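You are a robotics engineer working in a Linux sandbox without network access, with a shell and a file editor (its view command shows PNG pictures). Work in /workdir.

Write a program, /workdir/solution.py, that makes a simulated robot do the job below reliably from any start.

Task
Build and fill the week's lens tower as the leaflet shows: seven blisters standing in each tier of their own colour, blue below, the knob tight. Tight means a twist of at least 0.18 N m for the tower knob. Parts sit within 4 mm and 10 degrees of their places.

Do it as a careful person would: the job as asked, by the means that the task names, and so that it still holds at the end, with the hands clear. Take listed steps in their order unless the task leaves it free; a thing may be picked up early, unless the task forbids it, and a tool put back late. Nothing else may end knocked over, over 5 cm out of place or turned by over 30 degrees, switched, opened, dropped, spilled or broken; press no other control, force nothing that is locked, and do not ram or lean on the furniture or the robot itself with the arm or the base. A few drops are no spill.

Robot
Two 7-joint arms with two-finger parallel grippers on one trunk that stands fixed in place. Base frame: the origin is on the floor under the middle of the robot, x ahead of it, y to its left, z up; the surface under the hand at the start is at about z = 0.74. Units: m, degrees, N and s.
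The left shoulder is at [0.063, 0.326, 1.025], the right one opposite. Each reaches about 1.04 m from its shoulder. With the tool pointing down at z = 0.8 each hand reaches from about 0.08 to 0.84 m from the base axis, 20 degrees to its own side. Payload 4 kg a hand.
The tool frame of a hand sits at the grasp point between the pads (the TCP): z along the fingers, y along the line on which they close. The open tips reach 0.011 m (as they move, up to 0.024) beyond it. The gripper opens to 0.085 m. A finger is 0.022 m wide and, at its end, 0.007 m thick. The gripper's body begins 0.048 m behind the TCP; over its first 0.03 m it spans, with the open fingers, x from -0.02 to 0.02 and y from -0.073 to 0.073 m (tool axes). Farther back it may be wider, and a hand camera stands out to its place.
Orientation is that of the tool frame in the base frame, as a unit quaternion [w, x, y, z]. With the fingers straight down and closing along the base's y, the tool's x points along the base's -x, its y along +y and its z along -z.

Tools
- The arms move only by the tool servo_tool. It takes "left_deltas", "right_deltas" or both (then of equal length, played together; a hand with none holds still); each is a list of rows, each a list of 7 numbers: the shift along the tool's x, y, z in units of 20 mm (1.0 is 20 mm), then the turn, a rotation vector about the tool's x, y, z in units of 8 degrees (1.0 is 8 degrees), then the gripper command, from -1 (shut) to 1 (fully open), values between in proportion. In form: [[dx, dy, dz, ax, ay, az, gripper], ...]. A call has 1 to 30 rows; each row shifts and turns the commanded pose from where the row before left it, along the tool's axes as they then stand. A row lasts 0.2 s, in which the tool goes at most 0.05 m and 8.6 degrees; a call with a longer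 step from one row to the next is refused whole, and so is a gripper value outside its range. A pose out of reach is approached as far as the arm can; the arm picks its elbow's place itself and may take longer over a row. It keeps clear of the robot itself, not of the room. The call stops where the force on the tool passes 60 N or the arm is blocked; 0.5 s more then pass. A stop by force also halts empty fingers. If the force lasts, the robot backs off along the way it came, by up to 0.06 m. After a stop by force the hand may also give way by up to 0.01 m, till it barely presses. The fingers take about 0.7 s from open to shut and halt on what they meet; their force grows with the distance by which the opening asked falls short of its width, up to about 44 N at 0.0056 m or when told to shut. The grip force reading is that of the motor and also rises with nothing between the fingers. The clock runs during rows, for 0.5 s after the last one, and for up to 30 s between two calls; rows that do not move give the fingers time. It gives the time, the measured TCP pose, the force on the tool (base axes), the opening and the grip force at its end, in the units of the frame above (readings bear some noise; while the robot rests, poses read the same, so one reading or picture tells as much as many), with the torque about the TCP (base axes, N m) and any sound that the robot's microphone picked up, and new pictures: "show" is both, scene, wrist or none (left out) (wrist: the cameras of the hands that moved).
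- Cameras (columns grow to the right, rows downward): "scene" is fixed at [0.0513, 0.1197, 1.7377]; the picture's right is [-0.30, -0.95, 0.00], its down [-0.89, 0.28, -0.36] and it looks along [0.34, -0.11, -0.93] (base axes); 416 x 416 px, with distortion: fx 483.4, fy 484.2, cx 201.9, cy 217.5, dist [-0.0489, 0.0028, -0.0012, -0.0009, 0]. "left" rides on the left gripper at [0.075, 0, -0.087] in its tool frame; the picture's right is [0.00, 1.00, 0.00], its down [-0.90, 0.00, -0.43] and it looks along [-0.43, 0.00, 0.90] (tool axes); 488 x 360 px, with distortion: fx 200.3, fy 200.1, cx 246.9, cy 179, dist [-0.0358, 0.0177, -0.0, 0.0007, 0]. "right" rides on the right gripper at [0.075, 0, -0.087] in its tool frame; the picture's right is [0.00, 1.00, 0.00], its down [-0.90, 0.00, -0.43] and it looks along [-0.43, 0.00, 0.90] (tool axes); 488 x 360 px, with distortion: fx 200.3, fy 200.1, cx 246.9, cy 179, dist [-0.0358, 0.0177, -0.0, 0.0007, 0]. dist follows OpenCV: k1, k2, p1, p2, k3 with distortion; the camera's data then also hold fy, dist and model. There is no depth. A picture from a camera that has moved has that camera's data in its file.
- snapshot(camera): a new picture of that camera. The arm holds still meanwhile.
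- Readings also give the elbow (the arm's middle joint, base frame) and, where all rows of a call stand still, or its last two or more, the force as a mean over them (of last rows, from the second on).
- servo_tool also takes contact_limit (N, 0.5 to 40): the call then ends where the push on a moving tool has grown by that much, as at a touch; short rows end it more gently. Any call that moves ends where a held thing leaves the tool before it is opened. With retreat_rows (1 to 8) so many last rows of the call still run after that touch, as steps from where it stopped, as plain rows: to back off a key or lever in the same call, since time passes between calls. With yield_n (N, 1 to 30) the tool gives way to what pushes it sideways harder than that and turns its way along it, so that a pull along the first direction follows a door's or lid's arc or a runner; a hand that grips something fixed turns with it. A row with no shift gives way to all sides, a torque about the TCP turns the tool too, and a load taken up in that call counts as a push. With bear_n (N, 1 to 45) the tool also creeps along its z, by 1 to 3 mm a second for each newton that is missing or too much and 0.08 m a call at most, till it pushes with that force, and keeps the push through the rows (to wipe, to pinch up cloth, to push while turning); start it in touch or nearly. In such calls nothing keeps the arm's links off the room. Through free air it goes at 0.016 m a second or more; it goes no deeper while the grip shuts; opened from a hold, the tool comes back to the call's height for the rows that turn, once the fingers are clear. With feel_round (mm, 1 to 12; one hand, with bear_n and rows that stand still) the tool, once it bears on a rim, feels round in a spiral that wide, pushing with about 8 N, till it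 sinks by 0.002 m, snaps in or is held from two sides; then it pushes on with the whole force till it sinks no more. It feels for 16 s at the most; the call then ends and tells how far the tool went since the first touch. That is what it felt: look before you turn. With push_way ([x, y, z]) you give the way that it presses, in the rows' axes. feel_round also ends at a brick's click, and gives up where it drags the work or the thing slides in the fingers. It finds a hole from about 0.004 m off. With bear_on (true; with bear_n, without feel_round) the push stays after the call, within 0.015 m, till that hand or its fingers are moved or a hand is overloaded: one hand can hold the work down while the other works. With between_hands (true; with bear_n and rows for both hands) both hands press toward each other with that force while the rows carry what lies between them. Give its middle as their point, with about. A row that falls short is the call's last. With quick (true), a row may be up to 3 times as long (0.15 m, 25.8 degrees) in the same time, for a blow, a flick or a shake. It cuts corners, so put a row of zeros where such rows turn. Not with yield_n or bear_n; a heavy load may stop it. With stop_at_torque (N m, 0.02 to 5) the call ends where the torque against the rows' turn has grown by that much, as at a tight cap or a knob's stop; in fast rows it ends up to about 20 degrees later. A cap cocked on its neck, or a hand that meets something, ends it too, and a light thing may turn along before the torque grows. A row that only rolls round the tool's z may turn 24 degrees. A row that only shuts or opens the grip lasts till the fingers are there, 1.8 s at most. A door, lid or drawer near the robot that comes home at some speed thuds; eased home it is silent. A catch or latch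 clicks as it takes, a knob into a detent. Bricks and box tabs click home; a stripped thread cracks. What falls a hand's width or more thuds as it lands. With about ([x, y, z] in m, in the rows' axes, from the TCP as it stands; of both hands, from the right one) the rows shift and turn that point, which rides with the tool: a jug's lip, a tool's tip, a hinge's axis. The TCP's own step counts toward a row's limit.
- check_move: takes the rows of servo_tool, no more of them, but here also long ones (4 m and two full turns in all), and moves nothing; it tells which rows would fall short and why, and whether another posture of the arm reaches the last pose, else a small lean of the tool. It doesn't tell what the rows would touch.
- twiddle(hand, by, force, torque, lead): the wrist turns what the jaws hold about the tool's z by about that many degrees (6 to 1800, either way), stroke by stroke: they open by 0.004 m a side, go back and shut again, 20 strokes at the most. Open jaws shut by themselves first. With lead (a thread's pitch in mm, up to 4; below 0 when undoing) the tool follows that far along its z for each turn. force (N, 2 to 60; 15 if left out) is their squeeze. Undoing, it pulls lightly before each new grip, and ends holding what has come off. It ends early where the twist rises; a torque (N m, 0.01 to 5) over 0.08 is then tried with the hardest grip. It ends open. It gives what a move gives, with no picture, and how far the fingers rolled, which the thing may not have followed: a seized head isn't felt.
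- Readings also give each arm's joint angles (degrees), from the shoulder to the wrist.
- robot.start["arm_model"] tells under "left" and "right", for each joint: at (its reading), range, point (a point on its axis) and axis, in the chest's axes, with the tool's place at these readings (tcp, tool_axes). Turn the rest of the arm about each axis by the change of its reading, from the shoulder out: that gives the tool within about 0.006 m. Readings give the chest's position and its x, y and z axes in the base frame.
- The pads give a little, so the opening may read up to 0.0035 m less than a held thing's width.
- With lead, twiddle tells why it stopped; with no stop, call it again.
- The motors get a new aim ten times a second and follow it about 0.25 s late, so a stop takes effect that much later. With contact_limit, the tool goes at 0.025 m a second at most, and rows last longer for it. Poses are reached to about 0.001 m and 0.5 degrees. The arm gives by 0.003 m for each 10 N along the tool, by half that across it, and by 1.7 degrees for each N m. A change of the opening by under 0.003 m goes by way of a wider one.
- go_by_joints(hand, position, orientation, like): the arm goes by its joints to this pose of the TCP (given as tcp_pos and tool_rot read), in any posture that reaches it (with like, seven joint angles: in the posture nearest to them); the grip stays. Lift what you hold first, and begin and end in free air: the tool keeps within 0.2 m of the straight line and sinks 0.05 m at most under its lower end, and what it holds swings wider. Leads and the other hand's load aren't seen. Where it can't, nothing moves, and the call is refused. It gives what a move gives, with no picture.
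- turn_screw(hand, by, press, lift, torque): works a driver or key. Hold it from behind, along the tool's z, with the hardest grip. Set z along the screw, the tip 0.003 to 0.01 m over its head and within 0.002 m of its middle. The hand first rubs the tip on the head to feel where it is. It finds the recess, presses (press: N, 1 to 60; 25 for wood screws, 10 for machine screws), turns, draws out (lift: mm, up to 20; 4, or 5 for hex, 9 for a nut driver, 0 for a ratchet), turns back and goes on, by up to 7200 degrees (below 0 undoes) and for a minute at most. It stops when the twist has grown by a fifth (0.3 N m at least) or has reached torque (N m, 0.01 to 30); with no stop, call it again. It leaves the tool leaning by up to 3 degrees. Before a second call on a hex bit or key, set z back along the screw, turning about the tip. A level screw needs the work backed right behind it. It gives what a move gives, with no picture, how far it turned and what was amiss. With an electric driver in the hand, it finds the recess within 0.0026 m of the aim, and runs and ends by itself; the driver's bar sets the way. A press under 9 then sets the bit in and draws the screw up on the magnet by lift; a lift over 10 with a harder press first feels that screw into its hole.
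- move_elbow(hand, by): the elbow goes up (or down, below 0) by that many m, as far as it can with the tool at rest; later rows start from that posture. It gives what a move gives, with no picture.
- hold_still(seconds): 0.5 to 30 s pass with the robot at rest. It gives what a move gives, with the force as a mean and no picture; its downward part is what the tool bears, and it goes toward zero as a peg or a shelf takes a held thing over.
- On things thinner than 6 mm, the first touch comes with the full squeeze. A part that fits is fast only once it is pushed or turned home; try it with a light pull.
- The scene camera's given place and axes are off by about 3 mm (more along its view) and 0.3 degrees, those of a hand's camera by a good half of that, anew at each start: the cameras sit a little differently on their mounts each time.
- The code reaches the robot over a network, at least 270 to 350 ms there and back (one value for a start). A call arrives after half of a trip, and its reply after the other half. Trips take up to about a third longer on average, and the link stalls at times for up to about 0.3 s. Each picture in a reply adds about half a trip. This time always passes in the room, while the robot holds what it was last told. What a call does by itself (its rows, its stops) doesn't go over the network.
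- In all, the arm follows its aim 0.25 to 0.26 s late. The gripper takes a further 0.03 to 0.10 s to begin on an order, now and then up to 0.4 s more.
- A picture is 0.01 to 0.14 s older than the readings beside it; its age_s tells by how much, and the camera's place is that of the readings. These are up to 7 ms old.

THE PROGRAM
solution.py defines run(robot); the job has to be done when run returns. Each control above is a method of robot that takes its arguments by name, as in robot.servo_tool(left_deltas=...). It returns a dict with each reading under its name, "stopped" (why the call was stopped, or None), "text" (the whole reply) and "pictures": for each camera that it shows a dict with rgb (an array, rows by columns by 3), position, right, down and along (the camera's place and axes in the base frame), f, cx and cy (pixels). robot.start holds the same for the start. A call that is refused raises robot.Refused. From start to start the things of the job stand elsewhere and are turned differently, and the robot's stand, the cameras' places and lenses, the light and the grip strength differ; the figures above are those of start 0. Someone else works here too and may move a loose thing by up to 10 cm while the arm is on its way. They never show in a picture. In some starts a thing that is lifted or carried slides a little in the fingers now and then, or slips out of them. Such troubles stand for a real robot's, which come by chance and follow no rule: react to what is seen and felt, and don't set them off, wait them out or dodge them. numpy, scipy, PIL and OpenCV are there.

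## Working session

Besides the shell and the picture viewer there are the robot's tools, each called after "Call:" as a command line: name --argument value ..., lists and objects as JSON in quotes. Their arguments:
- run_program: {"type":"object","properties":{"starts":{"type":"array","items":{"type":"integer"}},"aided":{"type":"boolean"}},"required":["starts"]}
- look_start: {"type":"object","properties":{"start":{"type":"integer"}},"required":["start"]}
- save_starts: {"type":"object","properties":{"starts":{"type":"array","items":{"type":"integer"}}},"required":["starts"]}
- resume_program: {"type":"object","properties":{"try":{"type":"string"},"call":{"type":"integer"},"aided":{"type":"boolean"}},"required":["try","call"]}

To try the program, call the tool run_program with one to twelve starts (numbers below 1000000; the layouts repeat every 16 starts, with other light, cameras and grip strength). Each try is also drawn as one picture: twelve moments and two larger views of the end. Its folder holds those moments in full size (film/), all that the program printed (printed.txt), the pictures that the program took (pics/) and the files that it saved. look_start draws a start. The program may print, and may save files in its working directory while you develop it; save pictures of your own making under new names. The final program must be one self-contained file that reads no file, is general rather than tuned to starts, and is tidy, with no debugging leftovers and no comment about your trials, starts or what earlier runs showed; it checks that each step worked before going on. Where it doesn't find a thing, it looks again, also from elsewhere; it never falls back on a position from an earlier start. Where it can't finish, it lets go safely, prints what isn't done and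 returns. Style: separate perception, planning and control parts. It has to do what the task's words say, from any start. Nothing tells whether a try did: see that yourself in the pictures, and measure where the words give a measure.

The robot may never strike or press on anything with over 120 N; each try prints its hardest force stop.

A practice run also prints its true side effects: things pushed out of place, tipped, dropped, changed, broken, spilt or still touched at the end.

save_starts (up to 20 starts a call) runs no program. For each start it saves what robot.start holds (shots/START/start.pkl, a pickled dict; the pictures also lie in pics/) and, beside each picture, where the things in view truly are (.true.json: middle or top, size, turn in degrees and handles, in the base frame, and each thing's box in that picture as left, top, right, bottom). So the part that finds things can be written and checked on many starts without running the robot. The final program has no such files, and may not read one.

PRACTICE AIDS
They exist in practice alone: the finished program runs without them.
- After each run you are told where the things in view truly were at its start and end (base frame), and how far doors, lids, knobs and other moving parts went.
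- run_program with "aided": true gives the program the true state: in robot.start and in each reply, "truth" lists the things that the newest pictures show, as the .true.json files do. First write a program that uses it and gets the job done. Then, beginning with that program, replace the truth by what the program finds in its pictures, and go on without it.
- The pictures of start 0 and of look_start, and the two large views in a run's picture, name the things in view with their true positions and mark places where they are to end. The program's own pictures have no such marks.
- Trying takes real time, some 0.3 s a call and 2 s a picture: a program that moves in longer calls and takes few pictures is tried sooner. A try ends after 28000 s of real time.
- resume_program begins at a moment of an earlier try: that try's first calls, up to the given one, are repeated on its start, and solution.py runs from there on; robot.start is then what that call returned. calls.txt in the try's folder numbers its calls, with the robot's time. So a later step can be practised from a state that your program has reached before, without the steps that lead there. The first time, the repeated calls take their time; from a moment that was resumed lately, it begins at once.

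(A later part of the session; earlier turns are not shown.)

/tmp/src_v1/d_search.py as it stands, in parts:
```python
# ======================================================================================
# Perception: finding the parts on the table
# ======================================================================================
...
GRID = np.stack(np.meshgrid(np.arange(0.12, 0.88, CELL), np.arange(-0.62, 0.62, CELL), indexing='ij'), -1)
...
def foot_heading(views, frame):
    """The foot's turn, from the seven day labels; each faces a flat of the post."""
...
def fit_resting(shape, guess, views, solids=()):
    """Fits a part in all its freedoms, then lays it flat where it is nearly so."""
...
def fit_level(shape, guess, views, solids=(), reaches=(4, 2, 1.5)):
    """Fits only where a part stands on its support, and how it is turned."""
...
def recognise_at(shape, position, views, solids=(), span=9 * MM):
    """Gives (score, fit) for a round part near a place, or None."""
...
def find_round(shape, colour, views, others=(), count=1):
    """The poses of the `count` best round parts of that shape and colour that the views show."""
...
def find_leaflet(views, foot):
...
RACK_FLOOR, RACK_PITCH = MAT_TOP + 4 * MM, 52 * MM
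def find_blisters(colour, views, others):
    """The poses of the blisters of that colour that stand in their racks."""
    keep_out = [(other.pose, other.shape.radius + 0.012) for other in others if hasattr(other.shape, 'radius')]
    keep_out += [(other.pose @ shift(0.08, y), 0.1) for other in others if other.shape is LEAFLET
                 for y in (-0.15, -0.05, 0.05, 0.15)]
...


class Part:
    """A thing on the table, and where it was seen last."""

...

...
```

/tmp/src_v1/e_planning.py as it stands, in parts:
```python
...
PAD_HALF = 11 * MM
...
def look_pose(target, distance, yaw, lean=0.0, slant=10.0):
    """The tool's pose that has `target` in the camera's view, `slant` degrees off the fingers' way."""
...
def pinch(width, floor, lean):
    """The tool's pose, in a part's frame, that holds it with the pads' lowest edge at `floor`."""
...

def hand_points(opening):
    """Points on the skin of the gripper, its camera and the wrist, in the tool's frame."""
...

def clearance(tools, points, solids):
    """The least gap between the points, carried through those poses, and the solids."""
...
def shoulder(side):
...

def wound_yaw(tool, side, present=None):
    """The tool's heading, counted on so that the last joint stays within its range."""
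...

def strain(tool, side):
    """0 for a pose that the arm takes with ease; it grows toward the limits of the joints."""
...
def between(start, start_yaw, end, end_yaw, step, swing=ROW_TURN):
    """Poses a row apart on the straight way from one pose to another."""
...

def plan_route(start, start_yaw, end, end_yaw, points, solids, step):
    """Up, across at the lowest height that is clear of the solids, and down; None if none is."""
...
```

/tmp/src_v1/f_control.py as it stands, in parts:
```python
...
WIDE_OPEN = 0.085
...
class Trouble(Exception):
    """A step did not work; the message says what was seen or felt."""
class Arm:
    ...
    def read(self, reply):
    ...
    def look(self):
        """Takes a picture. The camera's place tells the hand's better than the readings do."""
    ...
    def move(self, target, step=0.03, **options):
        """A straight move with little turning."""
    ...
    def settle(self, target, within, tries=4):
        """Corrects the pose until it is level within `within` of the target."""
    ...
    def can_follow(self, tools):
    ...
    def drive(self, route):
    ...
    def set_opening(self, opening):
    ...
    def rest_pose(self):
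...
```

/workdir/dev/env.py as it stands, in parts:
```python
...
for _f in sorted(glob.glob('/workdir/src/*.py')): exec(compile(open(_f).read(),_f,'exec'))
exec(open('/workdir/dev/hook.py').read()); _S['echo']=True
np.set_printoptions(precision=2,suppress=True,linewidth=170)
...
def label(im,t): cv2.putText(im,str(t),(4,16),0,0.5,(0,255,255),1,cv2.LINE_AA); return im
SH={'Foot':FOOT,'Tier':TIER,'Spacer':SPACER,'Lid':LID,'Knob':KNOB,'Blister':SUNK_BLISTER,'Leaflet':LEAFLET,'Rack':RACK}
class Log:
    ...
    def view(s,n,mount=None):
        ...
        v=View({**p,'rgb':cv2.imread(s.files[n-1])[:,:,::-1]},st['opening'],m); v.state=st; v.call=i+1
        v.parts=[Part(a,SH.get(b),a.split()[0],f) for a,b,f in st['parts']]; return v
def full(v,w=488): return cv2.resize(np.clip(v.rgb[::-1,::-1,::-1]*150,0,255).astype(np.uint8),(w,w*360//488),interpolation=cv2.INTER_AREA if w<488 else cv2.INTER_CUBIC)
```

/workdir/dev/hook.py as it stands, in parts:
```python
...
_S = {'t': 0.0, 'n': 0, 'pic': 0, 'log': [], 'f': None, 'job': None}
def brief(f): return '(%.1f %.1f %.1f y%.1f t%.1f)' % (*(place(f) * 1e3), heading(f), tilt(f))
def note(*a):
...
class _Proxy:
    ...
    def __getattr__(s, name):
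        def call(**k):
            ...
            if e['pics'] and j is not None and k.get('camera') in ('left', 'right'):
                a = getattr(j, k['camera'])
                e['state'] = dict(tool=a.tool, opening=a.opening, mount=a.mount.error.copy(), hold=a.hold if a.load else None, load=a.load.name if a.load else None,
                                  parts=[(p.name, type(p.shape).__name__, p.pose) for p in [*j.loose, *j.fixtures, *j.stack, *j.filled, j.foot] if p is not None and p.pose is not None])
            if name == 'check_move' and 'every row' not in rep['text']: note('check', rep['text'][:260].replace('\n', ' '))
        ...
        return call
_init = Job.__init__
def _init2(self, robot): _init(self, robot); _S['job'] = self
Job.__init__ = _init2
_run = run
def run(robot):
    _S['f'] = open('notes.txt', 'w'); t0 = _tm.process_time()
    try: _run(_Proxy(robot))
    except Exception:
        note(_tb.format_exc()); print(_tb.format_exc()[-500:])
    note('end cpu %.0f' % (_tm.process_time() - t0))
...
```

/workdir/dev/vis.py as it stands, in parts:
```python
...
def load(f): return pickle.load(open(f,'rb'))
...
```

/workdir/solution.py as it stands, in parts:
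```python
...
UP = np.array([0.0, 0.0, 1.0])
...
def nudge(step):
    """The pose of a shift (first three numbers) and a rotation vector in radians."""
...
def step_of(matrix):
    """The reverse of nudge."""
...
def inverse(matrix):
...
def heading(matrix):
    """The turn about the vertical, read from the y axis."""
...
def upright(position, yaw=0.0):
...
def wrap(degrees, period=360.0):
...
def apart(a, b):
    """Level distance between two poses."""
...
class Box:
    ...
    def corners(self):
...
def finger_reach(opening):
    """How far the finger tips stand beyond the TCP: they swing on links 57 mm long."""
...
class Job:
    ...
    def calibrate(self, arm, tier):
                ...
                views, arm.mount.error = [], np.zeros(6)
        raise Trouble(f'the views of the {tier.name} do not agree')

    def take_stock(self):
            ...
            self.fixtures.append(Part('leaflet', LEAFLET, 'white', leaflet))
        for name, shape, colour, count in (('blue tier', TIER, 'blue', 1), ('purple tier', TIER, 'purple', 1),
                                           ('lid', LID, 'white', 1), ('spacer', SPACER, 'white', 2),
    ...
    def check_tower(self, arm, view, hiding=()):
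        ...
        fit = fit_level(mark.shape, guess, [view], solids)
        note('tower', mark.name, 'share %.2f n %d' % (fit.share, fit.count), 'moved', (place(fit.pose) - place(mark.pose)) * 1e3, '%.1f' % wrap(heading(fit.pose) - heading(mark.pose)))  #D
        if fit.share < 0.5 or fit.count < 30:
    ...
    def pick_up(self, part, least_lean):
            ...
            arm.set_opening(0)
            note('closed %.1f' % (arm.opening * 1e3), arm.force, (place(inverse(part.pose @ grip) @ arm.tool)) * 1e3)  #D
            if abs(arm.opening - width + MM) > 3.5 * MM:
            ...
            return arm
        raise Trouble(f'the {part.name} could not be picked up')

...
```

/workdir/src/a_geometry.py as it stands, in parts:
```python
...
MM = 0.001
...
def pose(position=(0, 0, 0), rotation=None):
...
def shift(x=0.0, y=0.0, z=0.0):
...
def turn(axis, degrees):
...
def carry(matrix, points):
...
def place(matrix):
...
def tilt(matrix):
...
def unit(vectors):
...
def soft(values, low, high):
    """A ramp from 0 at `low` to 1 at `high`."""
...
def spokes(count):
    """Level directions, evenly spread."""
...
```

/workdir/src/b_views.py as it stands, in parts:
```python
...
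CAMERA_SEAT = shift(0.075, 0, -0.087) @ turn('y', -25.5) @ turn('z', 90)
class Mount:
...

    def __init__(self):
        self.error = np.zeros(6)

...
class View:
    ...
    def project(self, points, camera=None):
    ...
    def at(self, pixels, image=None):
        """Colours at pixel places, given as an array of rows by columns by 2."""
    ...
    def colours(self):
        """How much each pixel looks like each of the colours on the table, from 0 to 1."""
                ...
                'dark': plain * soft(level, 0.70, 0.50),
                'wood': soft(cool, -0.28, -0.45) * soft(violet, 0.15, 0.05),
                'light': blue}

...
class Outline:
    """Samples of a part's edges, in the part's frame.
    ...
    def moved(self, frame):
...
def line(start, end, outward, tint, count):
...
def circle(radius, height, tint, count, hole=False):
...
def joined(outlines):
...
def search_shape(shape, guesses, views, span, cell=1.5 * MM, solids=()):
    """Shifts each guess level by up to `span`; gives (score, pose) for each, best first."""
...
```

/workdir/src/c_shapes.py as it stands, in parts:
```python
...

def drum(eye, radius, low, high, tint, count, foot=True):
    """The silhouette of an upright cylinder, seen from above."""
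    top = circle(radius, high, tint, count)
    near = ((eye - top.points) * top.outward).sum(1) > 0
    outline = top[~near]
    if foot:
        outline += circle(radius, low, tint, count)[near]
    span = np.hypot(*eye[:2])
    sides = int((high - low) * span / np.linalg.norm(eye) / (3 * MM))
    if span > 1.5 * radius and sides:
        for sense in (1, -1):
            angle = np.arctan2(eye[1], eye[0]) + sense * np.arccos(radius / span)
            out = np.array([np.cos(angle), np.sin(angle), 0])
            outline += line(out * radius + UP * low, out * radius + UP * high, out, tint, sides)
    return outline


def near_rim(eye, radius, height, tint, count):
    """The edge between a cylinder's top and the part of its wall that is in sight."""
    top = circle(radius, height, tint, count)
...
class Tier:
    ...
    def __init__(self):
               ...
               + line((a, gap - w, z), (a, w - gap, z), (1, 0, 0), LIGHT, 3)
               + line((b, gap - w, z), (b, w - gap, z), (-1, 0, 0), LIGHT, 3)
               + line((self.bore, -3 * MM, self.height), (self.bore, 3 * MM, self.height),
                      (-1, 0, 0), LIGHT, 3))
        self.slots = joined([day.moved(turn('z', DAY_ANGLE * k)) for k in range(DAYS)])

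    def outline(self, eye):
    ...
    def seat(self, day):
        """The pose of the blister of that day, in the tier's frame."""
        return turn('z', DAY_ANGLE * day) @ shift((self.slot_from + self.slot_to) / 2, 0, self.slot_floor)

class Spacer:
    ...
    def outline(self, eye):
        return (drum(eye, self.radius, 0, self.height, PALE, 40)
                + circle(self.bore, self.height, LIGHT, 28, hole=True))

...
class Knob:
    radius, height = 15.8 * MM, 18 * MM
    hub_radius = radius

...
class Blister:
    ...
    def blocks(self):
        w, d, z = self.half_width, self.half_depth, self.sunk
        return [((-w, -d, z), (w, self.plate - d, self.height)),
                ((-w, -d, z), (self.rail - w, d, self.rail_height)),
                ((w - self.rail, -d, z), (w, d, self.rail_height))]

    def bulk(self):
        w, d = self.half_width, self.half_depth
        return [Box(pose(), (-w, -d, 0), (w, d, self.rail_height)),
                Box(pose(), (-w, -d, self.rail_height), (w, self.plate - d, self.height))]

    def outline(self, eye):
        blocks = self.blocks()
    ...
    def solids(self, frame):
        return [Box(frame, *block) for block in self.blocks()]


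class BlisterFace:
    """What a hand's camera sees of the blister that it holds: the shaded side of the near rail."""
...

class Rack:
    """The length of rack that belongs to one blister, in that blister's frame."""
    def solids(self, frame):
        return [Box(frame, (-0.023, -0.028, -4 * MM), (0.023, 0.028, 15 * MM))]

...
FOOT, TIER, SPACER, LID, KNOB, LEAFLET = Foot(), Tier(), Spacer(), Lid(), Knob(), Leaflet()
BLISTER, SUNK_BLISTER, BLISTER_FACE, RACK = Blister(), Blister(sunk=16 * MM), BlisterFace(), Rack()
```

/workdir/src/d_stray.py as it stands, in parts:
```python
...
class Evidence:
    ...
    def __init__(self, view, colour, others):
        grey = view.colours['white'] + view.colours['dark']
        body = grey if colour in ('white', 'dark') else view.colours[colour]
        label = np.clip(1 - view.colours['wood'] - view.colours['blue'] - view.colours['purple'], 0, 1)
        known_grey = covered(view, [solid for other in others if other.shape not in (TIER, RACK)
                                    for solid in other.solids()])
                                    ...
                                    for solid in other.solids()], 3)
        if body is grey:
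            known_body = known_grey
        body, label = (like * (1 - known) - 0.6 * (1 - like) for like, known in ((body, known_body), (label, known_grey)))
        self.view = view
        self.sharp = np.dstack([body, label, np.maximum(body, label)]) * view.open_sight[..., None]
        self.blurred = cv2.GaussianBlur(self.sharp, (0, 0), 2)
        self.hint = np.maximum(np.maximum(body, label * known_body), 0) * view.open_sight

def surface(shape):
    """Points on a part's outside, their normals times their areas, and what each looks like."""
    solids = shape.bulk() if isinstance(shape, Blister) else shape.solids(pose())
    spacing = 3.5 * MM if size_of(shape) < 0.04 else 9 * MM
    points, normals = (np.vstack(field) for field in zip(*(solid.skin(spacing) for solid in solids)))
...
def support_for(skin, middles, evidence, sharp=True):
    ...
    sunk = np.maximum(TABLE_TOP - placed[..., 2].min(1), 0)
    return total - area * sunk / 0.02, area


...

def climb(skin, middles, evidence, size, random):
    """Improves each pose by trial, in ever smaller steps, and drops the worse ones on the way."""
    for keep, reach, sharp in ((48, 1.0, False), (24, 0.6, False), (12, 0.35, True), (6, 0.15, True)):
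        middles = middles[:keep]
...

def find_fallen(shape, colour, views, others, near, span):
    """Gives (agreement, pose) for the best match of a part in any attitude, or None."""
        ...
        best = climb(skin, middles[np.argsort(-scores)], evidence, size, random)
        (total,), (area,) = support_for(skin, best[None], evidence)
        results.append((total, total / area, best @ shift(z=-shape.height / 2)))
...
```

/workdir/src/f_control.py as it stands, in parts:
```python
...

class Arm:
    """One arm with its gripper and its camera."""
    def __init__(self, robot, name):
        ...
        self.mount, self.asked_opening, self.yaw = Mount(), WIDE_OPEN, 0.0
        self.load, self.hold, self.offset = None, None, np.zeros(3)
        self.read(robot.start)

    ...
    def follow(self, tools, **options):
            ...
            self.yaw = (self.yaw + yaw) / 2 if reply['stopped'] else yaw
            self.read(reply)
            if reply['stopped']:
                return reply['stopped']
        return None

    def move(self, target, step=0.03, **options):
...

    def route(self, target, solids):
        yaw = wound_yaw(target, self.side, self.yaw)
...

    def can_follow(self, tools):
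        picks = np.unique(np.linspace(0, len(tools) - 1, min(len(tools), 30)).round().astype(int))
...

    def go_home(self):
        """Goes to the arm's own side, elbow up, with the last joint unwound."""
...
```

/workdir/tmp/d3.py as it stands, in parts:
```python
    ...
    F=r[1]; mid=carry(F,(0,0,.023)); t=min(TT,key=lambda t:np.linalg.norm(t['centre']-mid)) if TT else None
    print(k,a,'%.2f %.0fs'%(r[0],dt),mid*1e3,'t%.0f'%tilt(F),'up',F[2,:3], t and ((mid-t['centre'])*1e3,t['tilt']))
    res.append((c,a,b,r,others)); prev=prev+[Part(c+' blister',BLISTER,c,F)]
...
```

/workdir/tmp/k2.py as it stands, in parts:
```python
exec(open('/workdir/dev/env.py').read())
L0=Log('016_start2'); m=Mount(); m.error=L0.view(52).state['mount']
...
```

View /workdir/tmp/a.png

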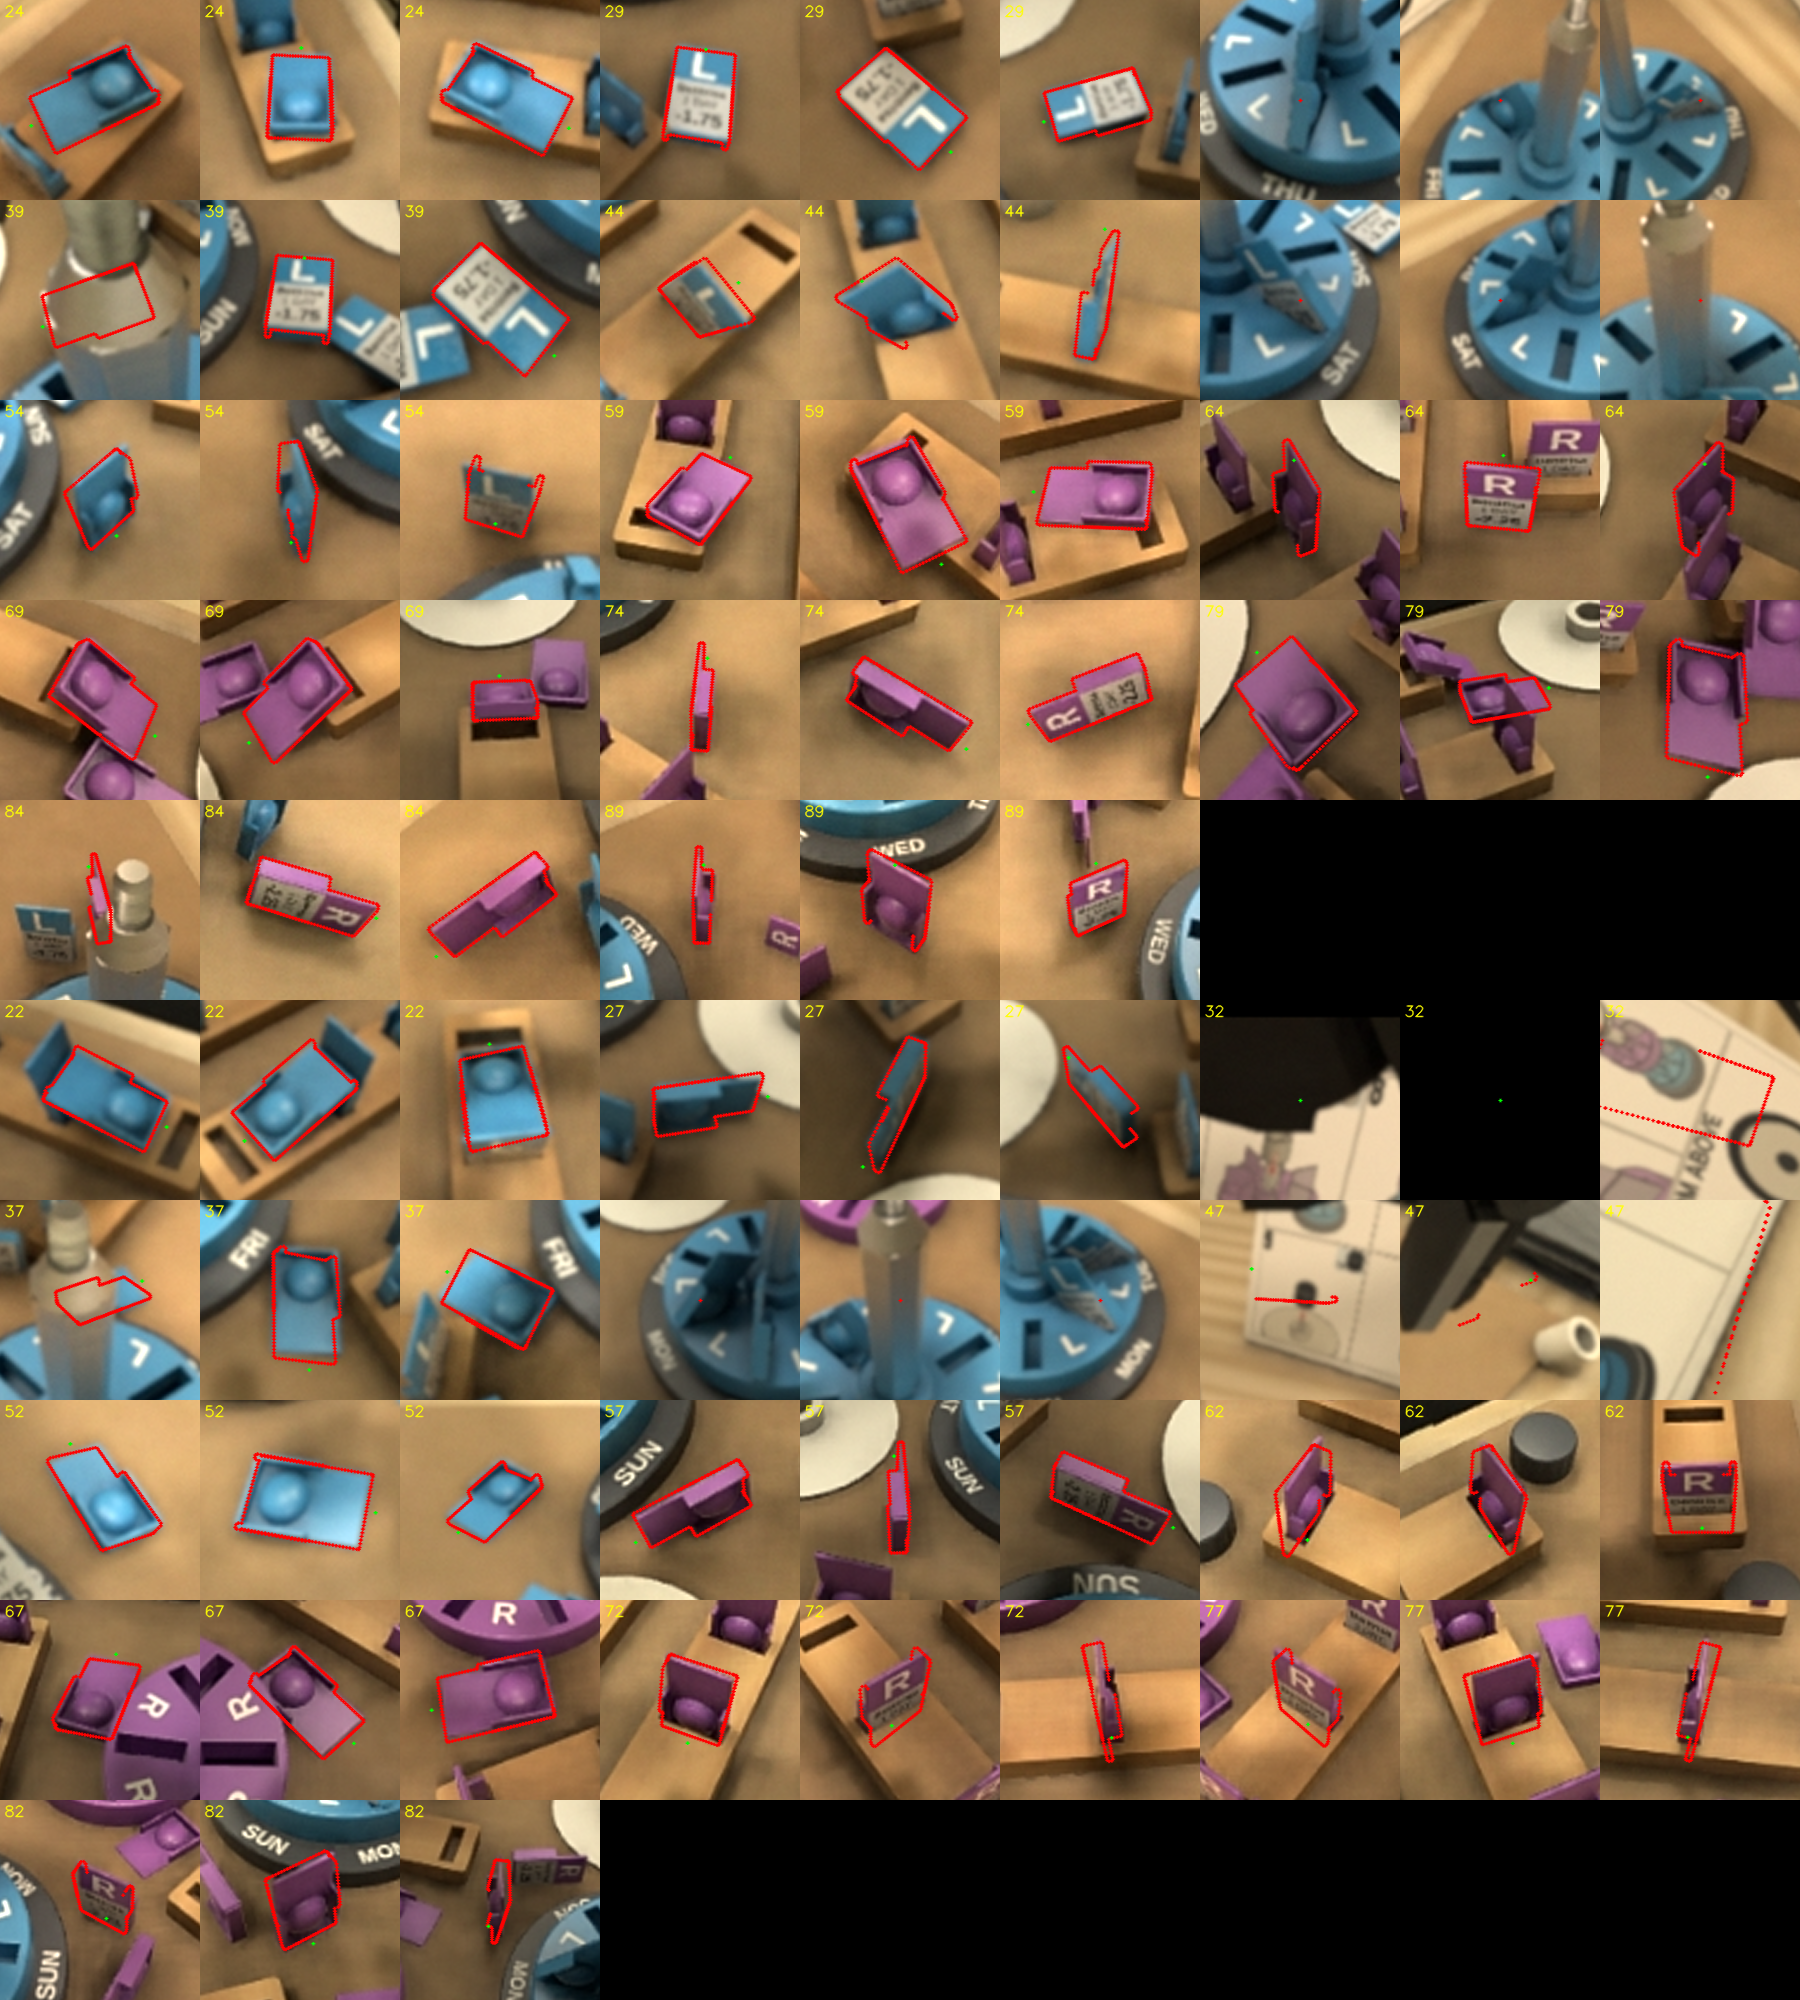

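```bash
cd /workdir && python - <<'E'
s=open('src/b_views.py').read()
s=s.replace("""                'light': blue}""","""                'label': soft(cool, -0.58, -0.35) * soft(cool, 0.45, 0.15) * soft(violet, 0.25, 0.12),
                'light': blue}""")
open('src/b_views.py','w').write(s)
s=open('src/d_stray.py').read()
s=s.replace("""        label = np.clip(1 - view.colours['wood'] - view.colours['blue'] - view.colours['purple'], 0, 1)
""","""        label = view.colours['label']
""")
s=s.replace("""        body, label = (like * (1 - known) - 0.6 * (1 - like) for like, known in ((body, known_body), (label, known_grey)))
""","""        body, label = (body * (1 - known_body) - 0.6 * (1 - body),
                       label * (1 - known_grey) - 0.15 * (1 - label) - 0.6 * body)
""")
s=s.replace("""    return total - area * sunk / 0.02, area
""","""    on_its_head = soft(-middles[:, 2, 2], 0.7, 0.9) * (kinds != BODY).any()
    return total - area * (sunk / 0.02 + 0.3 * on_its_head), area
""")
s=s.replace('''def climb(skin, middles, evidence, size, random):
    """Improves each pose by trial, in ever smaller steps, and drops the worse ones on the way."""
    for keep, reach, sharp in ((48, 1.0, False), (24, 0.6, False), (12, 0.35, True), (6, 0.15, True)):''','''def dome_contrast(middle, views):
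    """Above 0 where the back of a blister is rougher at its dome than at its top, as it should be."""
    patch = np.dstack(np.meshgrid(np.arange(-10, 11), [-1.6], np.arange(6, 20))).reshape(21, 3, 14)
    patch = np.array(list(product(np.arange(-10, 11), [-1.6], np.arange(6, 20)))) * MM
    contrast = 0.0
    for view in views:
        facing = max(unit(view.eye - place(middle)) @ middle[:3, 1] - 0.3, 0)
        dome, top = (np.log(view.at(view.project(carry(middle, patch * (1, 1, end)))[None]) @ LIGHT + 0.05).std()
                     for end in (-1, 1))
        contrast += facing * (dome - top) / (dome + top + 1e-6)
    return contrast


def climb(skin, middles, evidence, size, random, first_stage=0):
    """Improves each pose by trial, in ever smaller steps, and drops the worse ones on the way."""
    for keep, reach, sharp in ((48, 1.0, False), (24, 0.6, False), (12, 0.35, True), (6, 0.15, True))[first_stage:]:''').replace("""    patch = np.dstack(np.meshgrid(np.arange(-10, 11), [-1.6], np.arange(6, 20))).reshape(21, 3, 14)
""","")
s=s.replace("""        (total,), (area,) =""","""        note('dome %.2f' % dome_contrast(best, views))  #D
        if isinstance(shape, Blister) and best[2, 2] < 0.7 and dome_contrast(best, views) < -0.2:
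            best = climb(skin, (best @ turn('y', 180))[None], evidence, size, random, 2)
        (total,), (area,) =""")
open('src/d_stray.py','w').write(s)
s=open('tmp/d3.py').read()
s=s.replace("    print(k,a,'%.2f %.0fs'%(r[0],dt),mid*1e3,'t%.0f'%tilt(F),'up',F[2,:3], t and ((mid-t['centre'])*1e3,t['tilt']))",
"""    f=fit_shape(BLISTER,F,vs,(2*MM,2*MM,2*MM,5,5,5),[s for p in others if p.shape is not RACK for s in p.solids()],(3,2,1.5)); m2=carry(f.pose,(0,0,.023))
    print(k,a,'%.2f %.0fs d%.2f'%(r[0],dt,dome_contrast(F@shift(z=.023),vs)),'t%.0f'%tilt(F),F[2,:2],'| %.2f t%.0f'%(f.share,tilt(f.pose)),f.pose[2,:2], '%.1f %.1f t%d'%(np.linalg.norm(mid-t['centre'])*1e3,np.linalg.norm(m2-t['centre'])*1e3,t['tilt']) if t and np.linalg.norm(mid-t['centre'])<.02 else '')""")
open('tmp/d3.py','w').write(s)
E
(OMP_NUM_THREADS=1 python tmp/d3.py 014_start5 a > tmp/o1.txt 2>&1 &  OMP_NUM_THREADS=1 python tmp/d3.py 014_start9 b > tmp/o2.txt 2>&1; wait); cat tmp/o1.txt tmp/o2.txt | grep -v Runtime
```

```text
rack 24 0.82 3s d0.98 t90 [0.04 1.  ] | 0.79 t93 [0. 1.] 1.9 1.9 t90
way 29 0.83 3s d0.00 t92 [ 0.06 -1.  ] | 0.61 t93 [ 0.01 -1.  ] 1.5 2.2 t90
deck 34 none
rim 39 0.50 3s d0.00 t97 [ 0.09 -0.99] | 0.54 t98 [ 0.16 -0.98] 1.8 2.7 t96
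slot 44 0.50 9s d0.13 t27 [-0.46 -0.05] | 0.70 t29 [-0.48  0.  ] 4.5 1.0 t30
deck 49 none
way 54 0.53 8s d0.04 t4 [-0.04 -0.06] | 0.80 t2 [-0.02  0.02] 3.9 1.7 t0
rack 59 0.90 3s d0.97 t94 [-0.04  1.  ] | 0.78 t92 [-0.  1.] 
way 64 0.63 2s d0.00 t3 [-0.04 -0.03] | 0.87 t1 [-0.01  0.01] 
rack 69 0.73 2s d0.79 t123 [-0.03  0.84] | 0.79 t124 [-0.01  0.83] 
way 74 0.77 2s d0.07 t91 [ 1.   -0.01] | 0.89 t90 [1. 0.] 0.6 0.4 t90
way 79 0.43 7s d1.00 t98 [-0.04  0.99] | 0.79 t94 [-0.04  1.  ] 
rim 84 0.70 2s d0.08 t90 [-1.    0.01] | 0.86 t90 [-1.   -0.01] 0.7 0.7 t90
way 89 0.69 4s d0.09 t3 [ 0.05 -0.02] | 0.80 t1 [0.   0.01] 1.3 0.7 t0
rack 22 0.59 9s d1.21 t67 [0.09 0.91] | 0.79 t69 [0.02 0.94] 2.3 1.4 t66
way 27 0.56 9s d0.08 t90 [ 1.   -0.07] | 0.68 t89 [ 1.   -0.02] 2.7 1.4 t90
deck 32 0.33 9s d0.00 t44 [-0.15 -0.67] | 0.07 t46 [-0.14 -0.71] 
rim 37 0.48 7s d0.64 t97 [-0.41  0.9 ] | 0.79 t94 [-0.14  0.99] 2.9 1.9 t90
slot 42 none
deck 47 0.28 7s d0.00 t38 [-0.33 -0.52] | 0.05 t38 [-0.34 -0.51] 
way 52 0.83 2s d0.85 t93 [0.22 0.97] | 0.85 t93 [0.07 1.  ] 2.2 2.4 t90
way 57 0.78 2s d0.07 t90 [-1.   -0.01] | 0.82 t90 [-1.    0.01] 
rack 62 0.46 6s d0.00 t6 [ 0.01 -0.1 ] | 0.69 t1 [-0.01  0.01] 
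way 67 0.67 2s d1.05 t95 [-0.17  0.98] | 0.77 t92 [-0.01  1.  ] 1.6 1.0 t90
way 72 0.37 7s d0.04 t11 [ 0.07 -0.18] | 0.51 t6 [ 0.03 -0.1 ] 3.5 2.8 t0
rim 77 0.37 7s d0.04 t11 [-0.06 -0.18] | 0.36 t7 [-0.02 -0.13] 2.6 3.4 t0
way 82 0.65 2s d0.10 t3 [-0.03 -0.04] | 0.59 t3 [ 0.   -0.05] 1.7 1.3 t0
```

```bash
cd /workdir && python - <<'E'
s=open('src/c_shapes.py').read()
old=s[s.index('def drum('):s.index('def near_rim(')]
s=s.replace(old,'''def drum(eye, radius, low, high, tint, count, foot=True):
    """The silhouette of a cylinder along z; without `foot`, its lower rim is left out."""
    outlines = []
    for height, sense in ((high, 1), (low, -1))[:1 + foot]:
        rim = circle(radius, height, tint, count)
        wall_in_sight = ((eye - rim.points) * rim.outward).sum(1) > 0
        rim = Outline(rim.points, rim.along, rim.outward + sense * UP, tint)
        outlines.append(rim[wall_in_sight != (sense * (eye[2] - height) > 0)])
    span = np.hypot(*eye[:2])
    sides = int((high - low) * span / np.linalg.norm(eye) / (3 * MM))
    if span > 1.5 * radius and sides:
        for sense in (1, -1):
            angle = np.arctan2(eye[1], eye[0]) + sense * np.arccos(radius / span)
            out = np.array([np.cos(angle), np.sin(angle), 0])
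            outlines.append(line(out * radius + UP * low, out * radius + UP * high, out, tint, sides))
    return joined(outlines)


''')
s=s.replace('''    def __init__(self):
        a, b, w, z, gap''','''    def __init__(self, filled=()):
        a, b, w, z, gap''')
s=s.replace('''               + line((b, gap - w, z), (b, w - gap, z), (-1, 0, 0), LIGHT, 3)
               + line((self.bore, -3 * MM, self.height), (self.bore, 3 * MM, self.height),
                      (-1, 0, 0), LIGHT, 3))
        self.slots = joined([day.moved(turn('z', DAY_ANGLE * k)) for k in range(DAYS)])
''','''               + line((b, gap - w, z), (b, w - gap, z), (-1, 0, 0), LIGHT, 3))
        flat = line((self.bore, -3 * MM, self.height), (self.bore, 3 * MM, self.height), (-1, 0, 0), LIGHT, 3)
        self.slots = joined([(flat if k in filled else day + flat).moved(turn('z', -DAY_ANGLE * k))
                             for k in range(DAYS)])
''')
s=s.replace('''        """The pose of the blister of that day, in the tier's frame."""
        return turn('z', DAY_ANGLE * day)''','''        """The pose of the blister of that day, in the tier's frame; the days run clockwise."""
        return turn('z', -DAY_ANGLE * day)''')
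s=s.replace('''        return (drum(eye, self.radius, 0, self.height, PALE, 40)
                + circle(self.bore, self.height, LIGHT, 28, hole=True))''','''        outline = drum(eye, self.radius, 0, self.height, PALE, 40)
        if unit(eye)[2] < 0.5:
            return outline
        return outline + circle(self.bore, self.height, LIGHT, 28, hole=True)''')
s=s.replace('''    radius, height = 15.8 * MM, 18 * MM
''','''    radius, height, pitch = 15.8 * MM, 18.5 * MM, 1.25 * MM
''')
s=s.replace('''        return [((-w, -d, z), (w, self.plate - d, self.height)),
                ((-w, -d, z), (self.rail - w, d, self.rail_height)),
                ((w - self.rail, -d, z), (w, d, self.rail_height))]
''','''        blocks = [((-w, -d, z), (w, self.plate - d, self.height)),
                  ((-w, -d, z), (self.rail - w, d, self.rail_height)),
                  ((w - self.rail, -d, z), (w, d, self.rail_height))]
        return blocks if self.sunk else [*blocks, ((-w, -d, 0), (w, d, self.rail))]
''')
s=s.replace('''    def bulk(self):
        w, d = self.half_width, self.half_depth
        return [Box(pose(), (-w, -d, 0), (w, d, self.rail_height)),
                Box(pose(), (-w, -d, self.rail_height), (w, self.plate - d, self.height))]

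''','')
s=s.replace('''        return [Box(frame, *block) for block in self.blocks()]
''','''        w, d = self.half_width, self.half_depth
        return [Box(frame, (-w, -d, 0), (w, d, self.rail_height)),
                Box(frame, (-w, -d, self.rail_height), (w, self.plate - d, self.height))]
''')
s=s.replace(s[s.index('class BlisterFace:'):s.index('class Rack:')],'')
s=s.replace("(0.023, 0.028, 15 * MM)","(0.023, 0.028, 12 * MM)")
s=s.replace('''BLISTER, SUNK_BLISTER, BLISTER_FACE, RACK = Blister(), Blister(sunk=16 * MM), BlisterFace(), Rack()
''','''BLISTER, SUNK_BLISTER, RACK = Blister(), Blister(sunk=16 * MM), Rack()


class Part:
    """A thing on the table, and where it was seen last.

    It is not `located` while it is in a hand or lost, and not `resting` while it lies askew.
    """

    def __init__(self, name, shape, colour, frame):
        self.name, self.shape, self.colour, self.pose = name, shape, colour, frame
        self.located, self.resting, self.filled = True, True, []

    def solids(self):
        return self.shape.solids(self.pose)

    def middle(self):
        return carry(self.pose, UP * self.shape.height / 2)
''')
open('src/c_shapes.py','w').write(s)

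s=open('src/b_views.py').read()
s=s.replace("""                'wood': soft""","""                'black': plain * soft(level, 0.50, 0.35),
                'wood': soft""")
open('src/b_views.py','w').write(s)

s=open('src/d_search.py').read()
s=s[:s.index('class Part:')].rstrip()+'\n'
s=s.replace('''    keep_out += [(other.pose @ shift(0.08, y), 0.1)''','''    keep_out += [(other.pose @ shift(0.08, y), 0.1)''')
s+='''

def refit_blister(frame, view):
    """The pose of a standing blister close to where it was, whichever way it faces; or None."""
    guess = search_shape(SUNK_BLISTER, [frame, frame @ turn('z', 180)], [view], 7 * MM, MM)[0][1]
    fit = fit_level(SUNK_BLISTER, guess, [view])
    note('refit blister share %.2f' % fit.share, (place(fit.pose) - place(frame)) * 1e3, brief(fit.pose))  #D
    return fit.pose if fit.share > 0.5 else None


def label_contrast(view, frame, colour):
    """How much paler the label of a blister in its slot is than the band above; 0 with no blister."""
    across = np.array([-12, -11, -10, -9, 9, 10, 11, 12])
    label, band = (np.array(list(product(xs, [-BLISTER.half_depth / MM], zs))) * MM
                   for xs, zs in ((np.arange(-11, 12, 2), np.arange(19, 26)), (across, np.arange(31, 43))))
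    label, band = (np.log(np.maximum(view.at(view.project(carry(frame, points))[None])[0].mean(0), 0) + 0.04)
                   for points in (label, band))
    return float((band - label) @ {'blue': (-1, 0, 1), 'purple': (0.5, -1, 0.5)}[colour])


def fit_on_post(shape, frame, views, solids):
    """Fits a part that should sit on the post at `frame`, leaving its height free."""
    yaws = np.arange(0, DAY_ANGLE, 4) if isinstance(shape, Tier) else [0]
    guess = search_shape(shape, [frame @ turn('z', wrap(yaw, DAY_ANGLE)) for yaw in yaws], views, 3 * MM,
                         solids=solids)[0][1]
    spin = 5 if isinstance(shape, Tier) else 1e-3
    loose = MM if shape.radius > 0.03 else 0.4 * MM
    guess = shift(*(place(frame) - place(guess)) * (shape.radius < 0.03)) @ guess
    return fit_shape(shape, guess, views, (loose, loose, 4 * MM, 1e-3, 1e-3, spin), solids, (6, 4, 2, 1.5))
'''
open('src/d_search.py','w').write(s)

s=open('src/d_stray.py').read()
s=s.replace('''        grey = view.colours['white'] + view.colours['dark']
        body = grey if colour in ('white', 'dark') else view.colours[colour]
''','''        body = {'white': view.colours['white'] + view.colours['dark'],
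                'dark': view.colours['black']}.get(colour, view.colours[colour])
''')
s=s.replace("        if body is grey:\n","        if colour == 'white':\n")
s=s.replace("self.hint = np.maximum(np.maximum(body, label * known_body), 0) * view.open_sight","self.hint = np.maximum(np.maximum(body, label * known_body * (colour != 'dark')), 0) * view.open_sight")
s=s.replace("    solids = shape.bulk() if isinstance(shape, Blister) else shape.solids(pose())\n","    solids = shape.solids(pose())\n")
s=s[:s.index('def find_fallen(')]+'''def rough_poses(shape, colour, views, others, near, span):
    """Yields (agreement, pose) for the part at each spot that looks like it."""
    evidence = [Evidence(view, colour, others) for view in views]
    skin, size, random = surface(shape), size_of(shape), np.random.default_rng(0)
    for spot in likely_spots(shape, evidence, near, span):
        middles = np.tile(np.eye(4), (5000, 1, 1))
        middles[:, :3, :3] = Rotation.from_quat(random.normal(size=(len(middles), 4))).as_matrix()
        middles[:, :3, 3] = spot + random.normal(size=(len(middles), 3)) * size / 4
        scores = support_for(skin, middles, evidence, sharp=False)[0]
        best = climb(skin, middles[np.argsort(-scores)], evidence, size, random)
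        if shape is BLISTER and best[2, 2] < 0.7 and dome_contrast(best, views) < -0.2:
            best = climb(skin, (best @ turn('y', 180))[None], evidence, size, random, 2)
        if shape is not BLISTER and best[2, 2] < 0:
            best = best @ turn('x', 180)
        (total,), (area,) = support_for(skin, best[None], evidence)
        yield total / area, best @ shift(z=-shape.height / 2)


def squared_up(frame, shape, within):
    """The pose turned about its middle so that its steepest axis is plumb, if it nearly is."""
    axis = frame[:3, np.abs(frame[2, :3]).argmax()]
    axis = axis * np.sign(axis[2])
    if axis[2] < np.cos(np.radians(within)):
        return frame
    middle = pose(carry(frame, UP * shape.height / 2))
    swing = unit(np.cross(axis, UP)) * np.arccos(min(axis[2], 1))
    return middle @ nudge(np.r_[0, 0, 0, swing]) @ inverse(middle) @ frame


def standing_blister(frame, views, solids):
    """The fit of a blister that stands near `frame` in a rack or on the mat or the table."""
    top = carry(frame, UP * 35 * MM)
    guesses = [upright((*top[:2], level), heading(frame)) for level in (RACK_FLOOR, MAT_TOP, TABLE_TOP)]
    guess = search_shape(SUNK_BLISTER, guesses, views, 4 * MM, MM, solids)[0][1]
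    return fit_level(SUNK_BLISTER, guess, views, solids)


def find_fallen(shape, colour, views, others, near, span):
    """Gives the pose of a part in any attitude, and whether it stands as it should; or None."""
    solids = [solid for other in others if other.shape is not RACK for solid in other.solids()]
    for agreement, rough in rough_poses(shape, colour, views, others, near, span):
        if shape is TIER:
            rough = search_shape(TIER, [rough @ turn('z', yaw) for yaw in np.arange(0, DAY_ANGLE, 4)],
                                 views, 4 * MM, solids=solids)[0][1]
        doubt = (*[0.1 * size_of(shape)] * 3, 5, 5, 5 if shape in (BLISTER, TIER) else 1e-3)
        fit = fit_shape(shape, rough, views, doubt, solids, (3, 2, 1.5) if shape is BLISTER else (6, 4, 2, 1.5))
        note('fallen? %.2f share %.2f' % (agreement, fit.share), brief(rough), brief(fit.pose))  #D
        if agreement < 0.25 or (fit.share < 0.3 and agreement < 0.55):
            continue
        if shape is BLISTER and tilt(fit.pose) < 15:
            standing = standing_blister(fit.pose, views, solids)
            note('standing? %.2f' % standing.share, brief(standing.pose))  #D
            if standing.share > max(0.55, fit.share - 0.1):
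                return standing.pose, True
        return squared_up(fit.pose if fit.share > 0.45 else rough, shape, 5), False
    return None
'''
open('src/d_stray.py','w').write(s)

s=open('src/e_planning.py').read()
s=s.replace(s[s.index('def hand_points('):s.index('def clearance(')],'''def shallow_pinch(width, floor, lean, depth):
    """The same, with the pads reaching only `depth` past the part's middle, toward a table."""
    grip = pinch(width, floor, lean)
    side = np.sign(lean)
    reach = max(side * carry(grip, (x, 0, finger_reach(width)))[0] for x in (-PAD_HALF, PAD_HALF))
    return shift(side * (depth - reach)) @ grip


def hand_points(opening):
    """Points on the skin of the gripper, its camera and the wrist, in the tool's frame."""
    tip, inner = finger_reach(opening), opening / 2
    xs = np.linspace(-PAD_HALF, PAD_HALF, 5)
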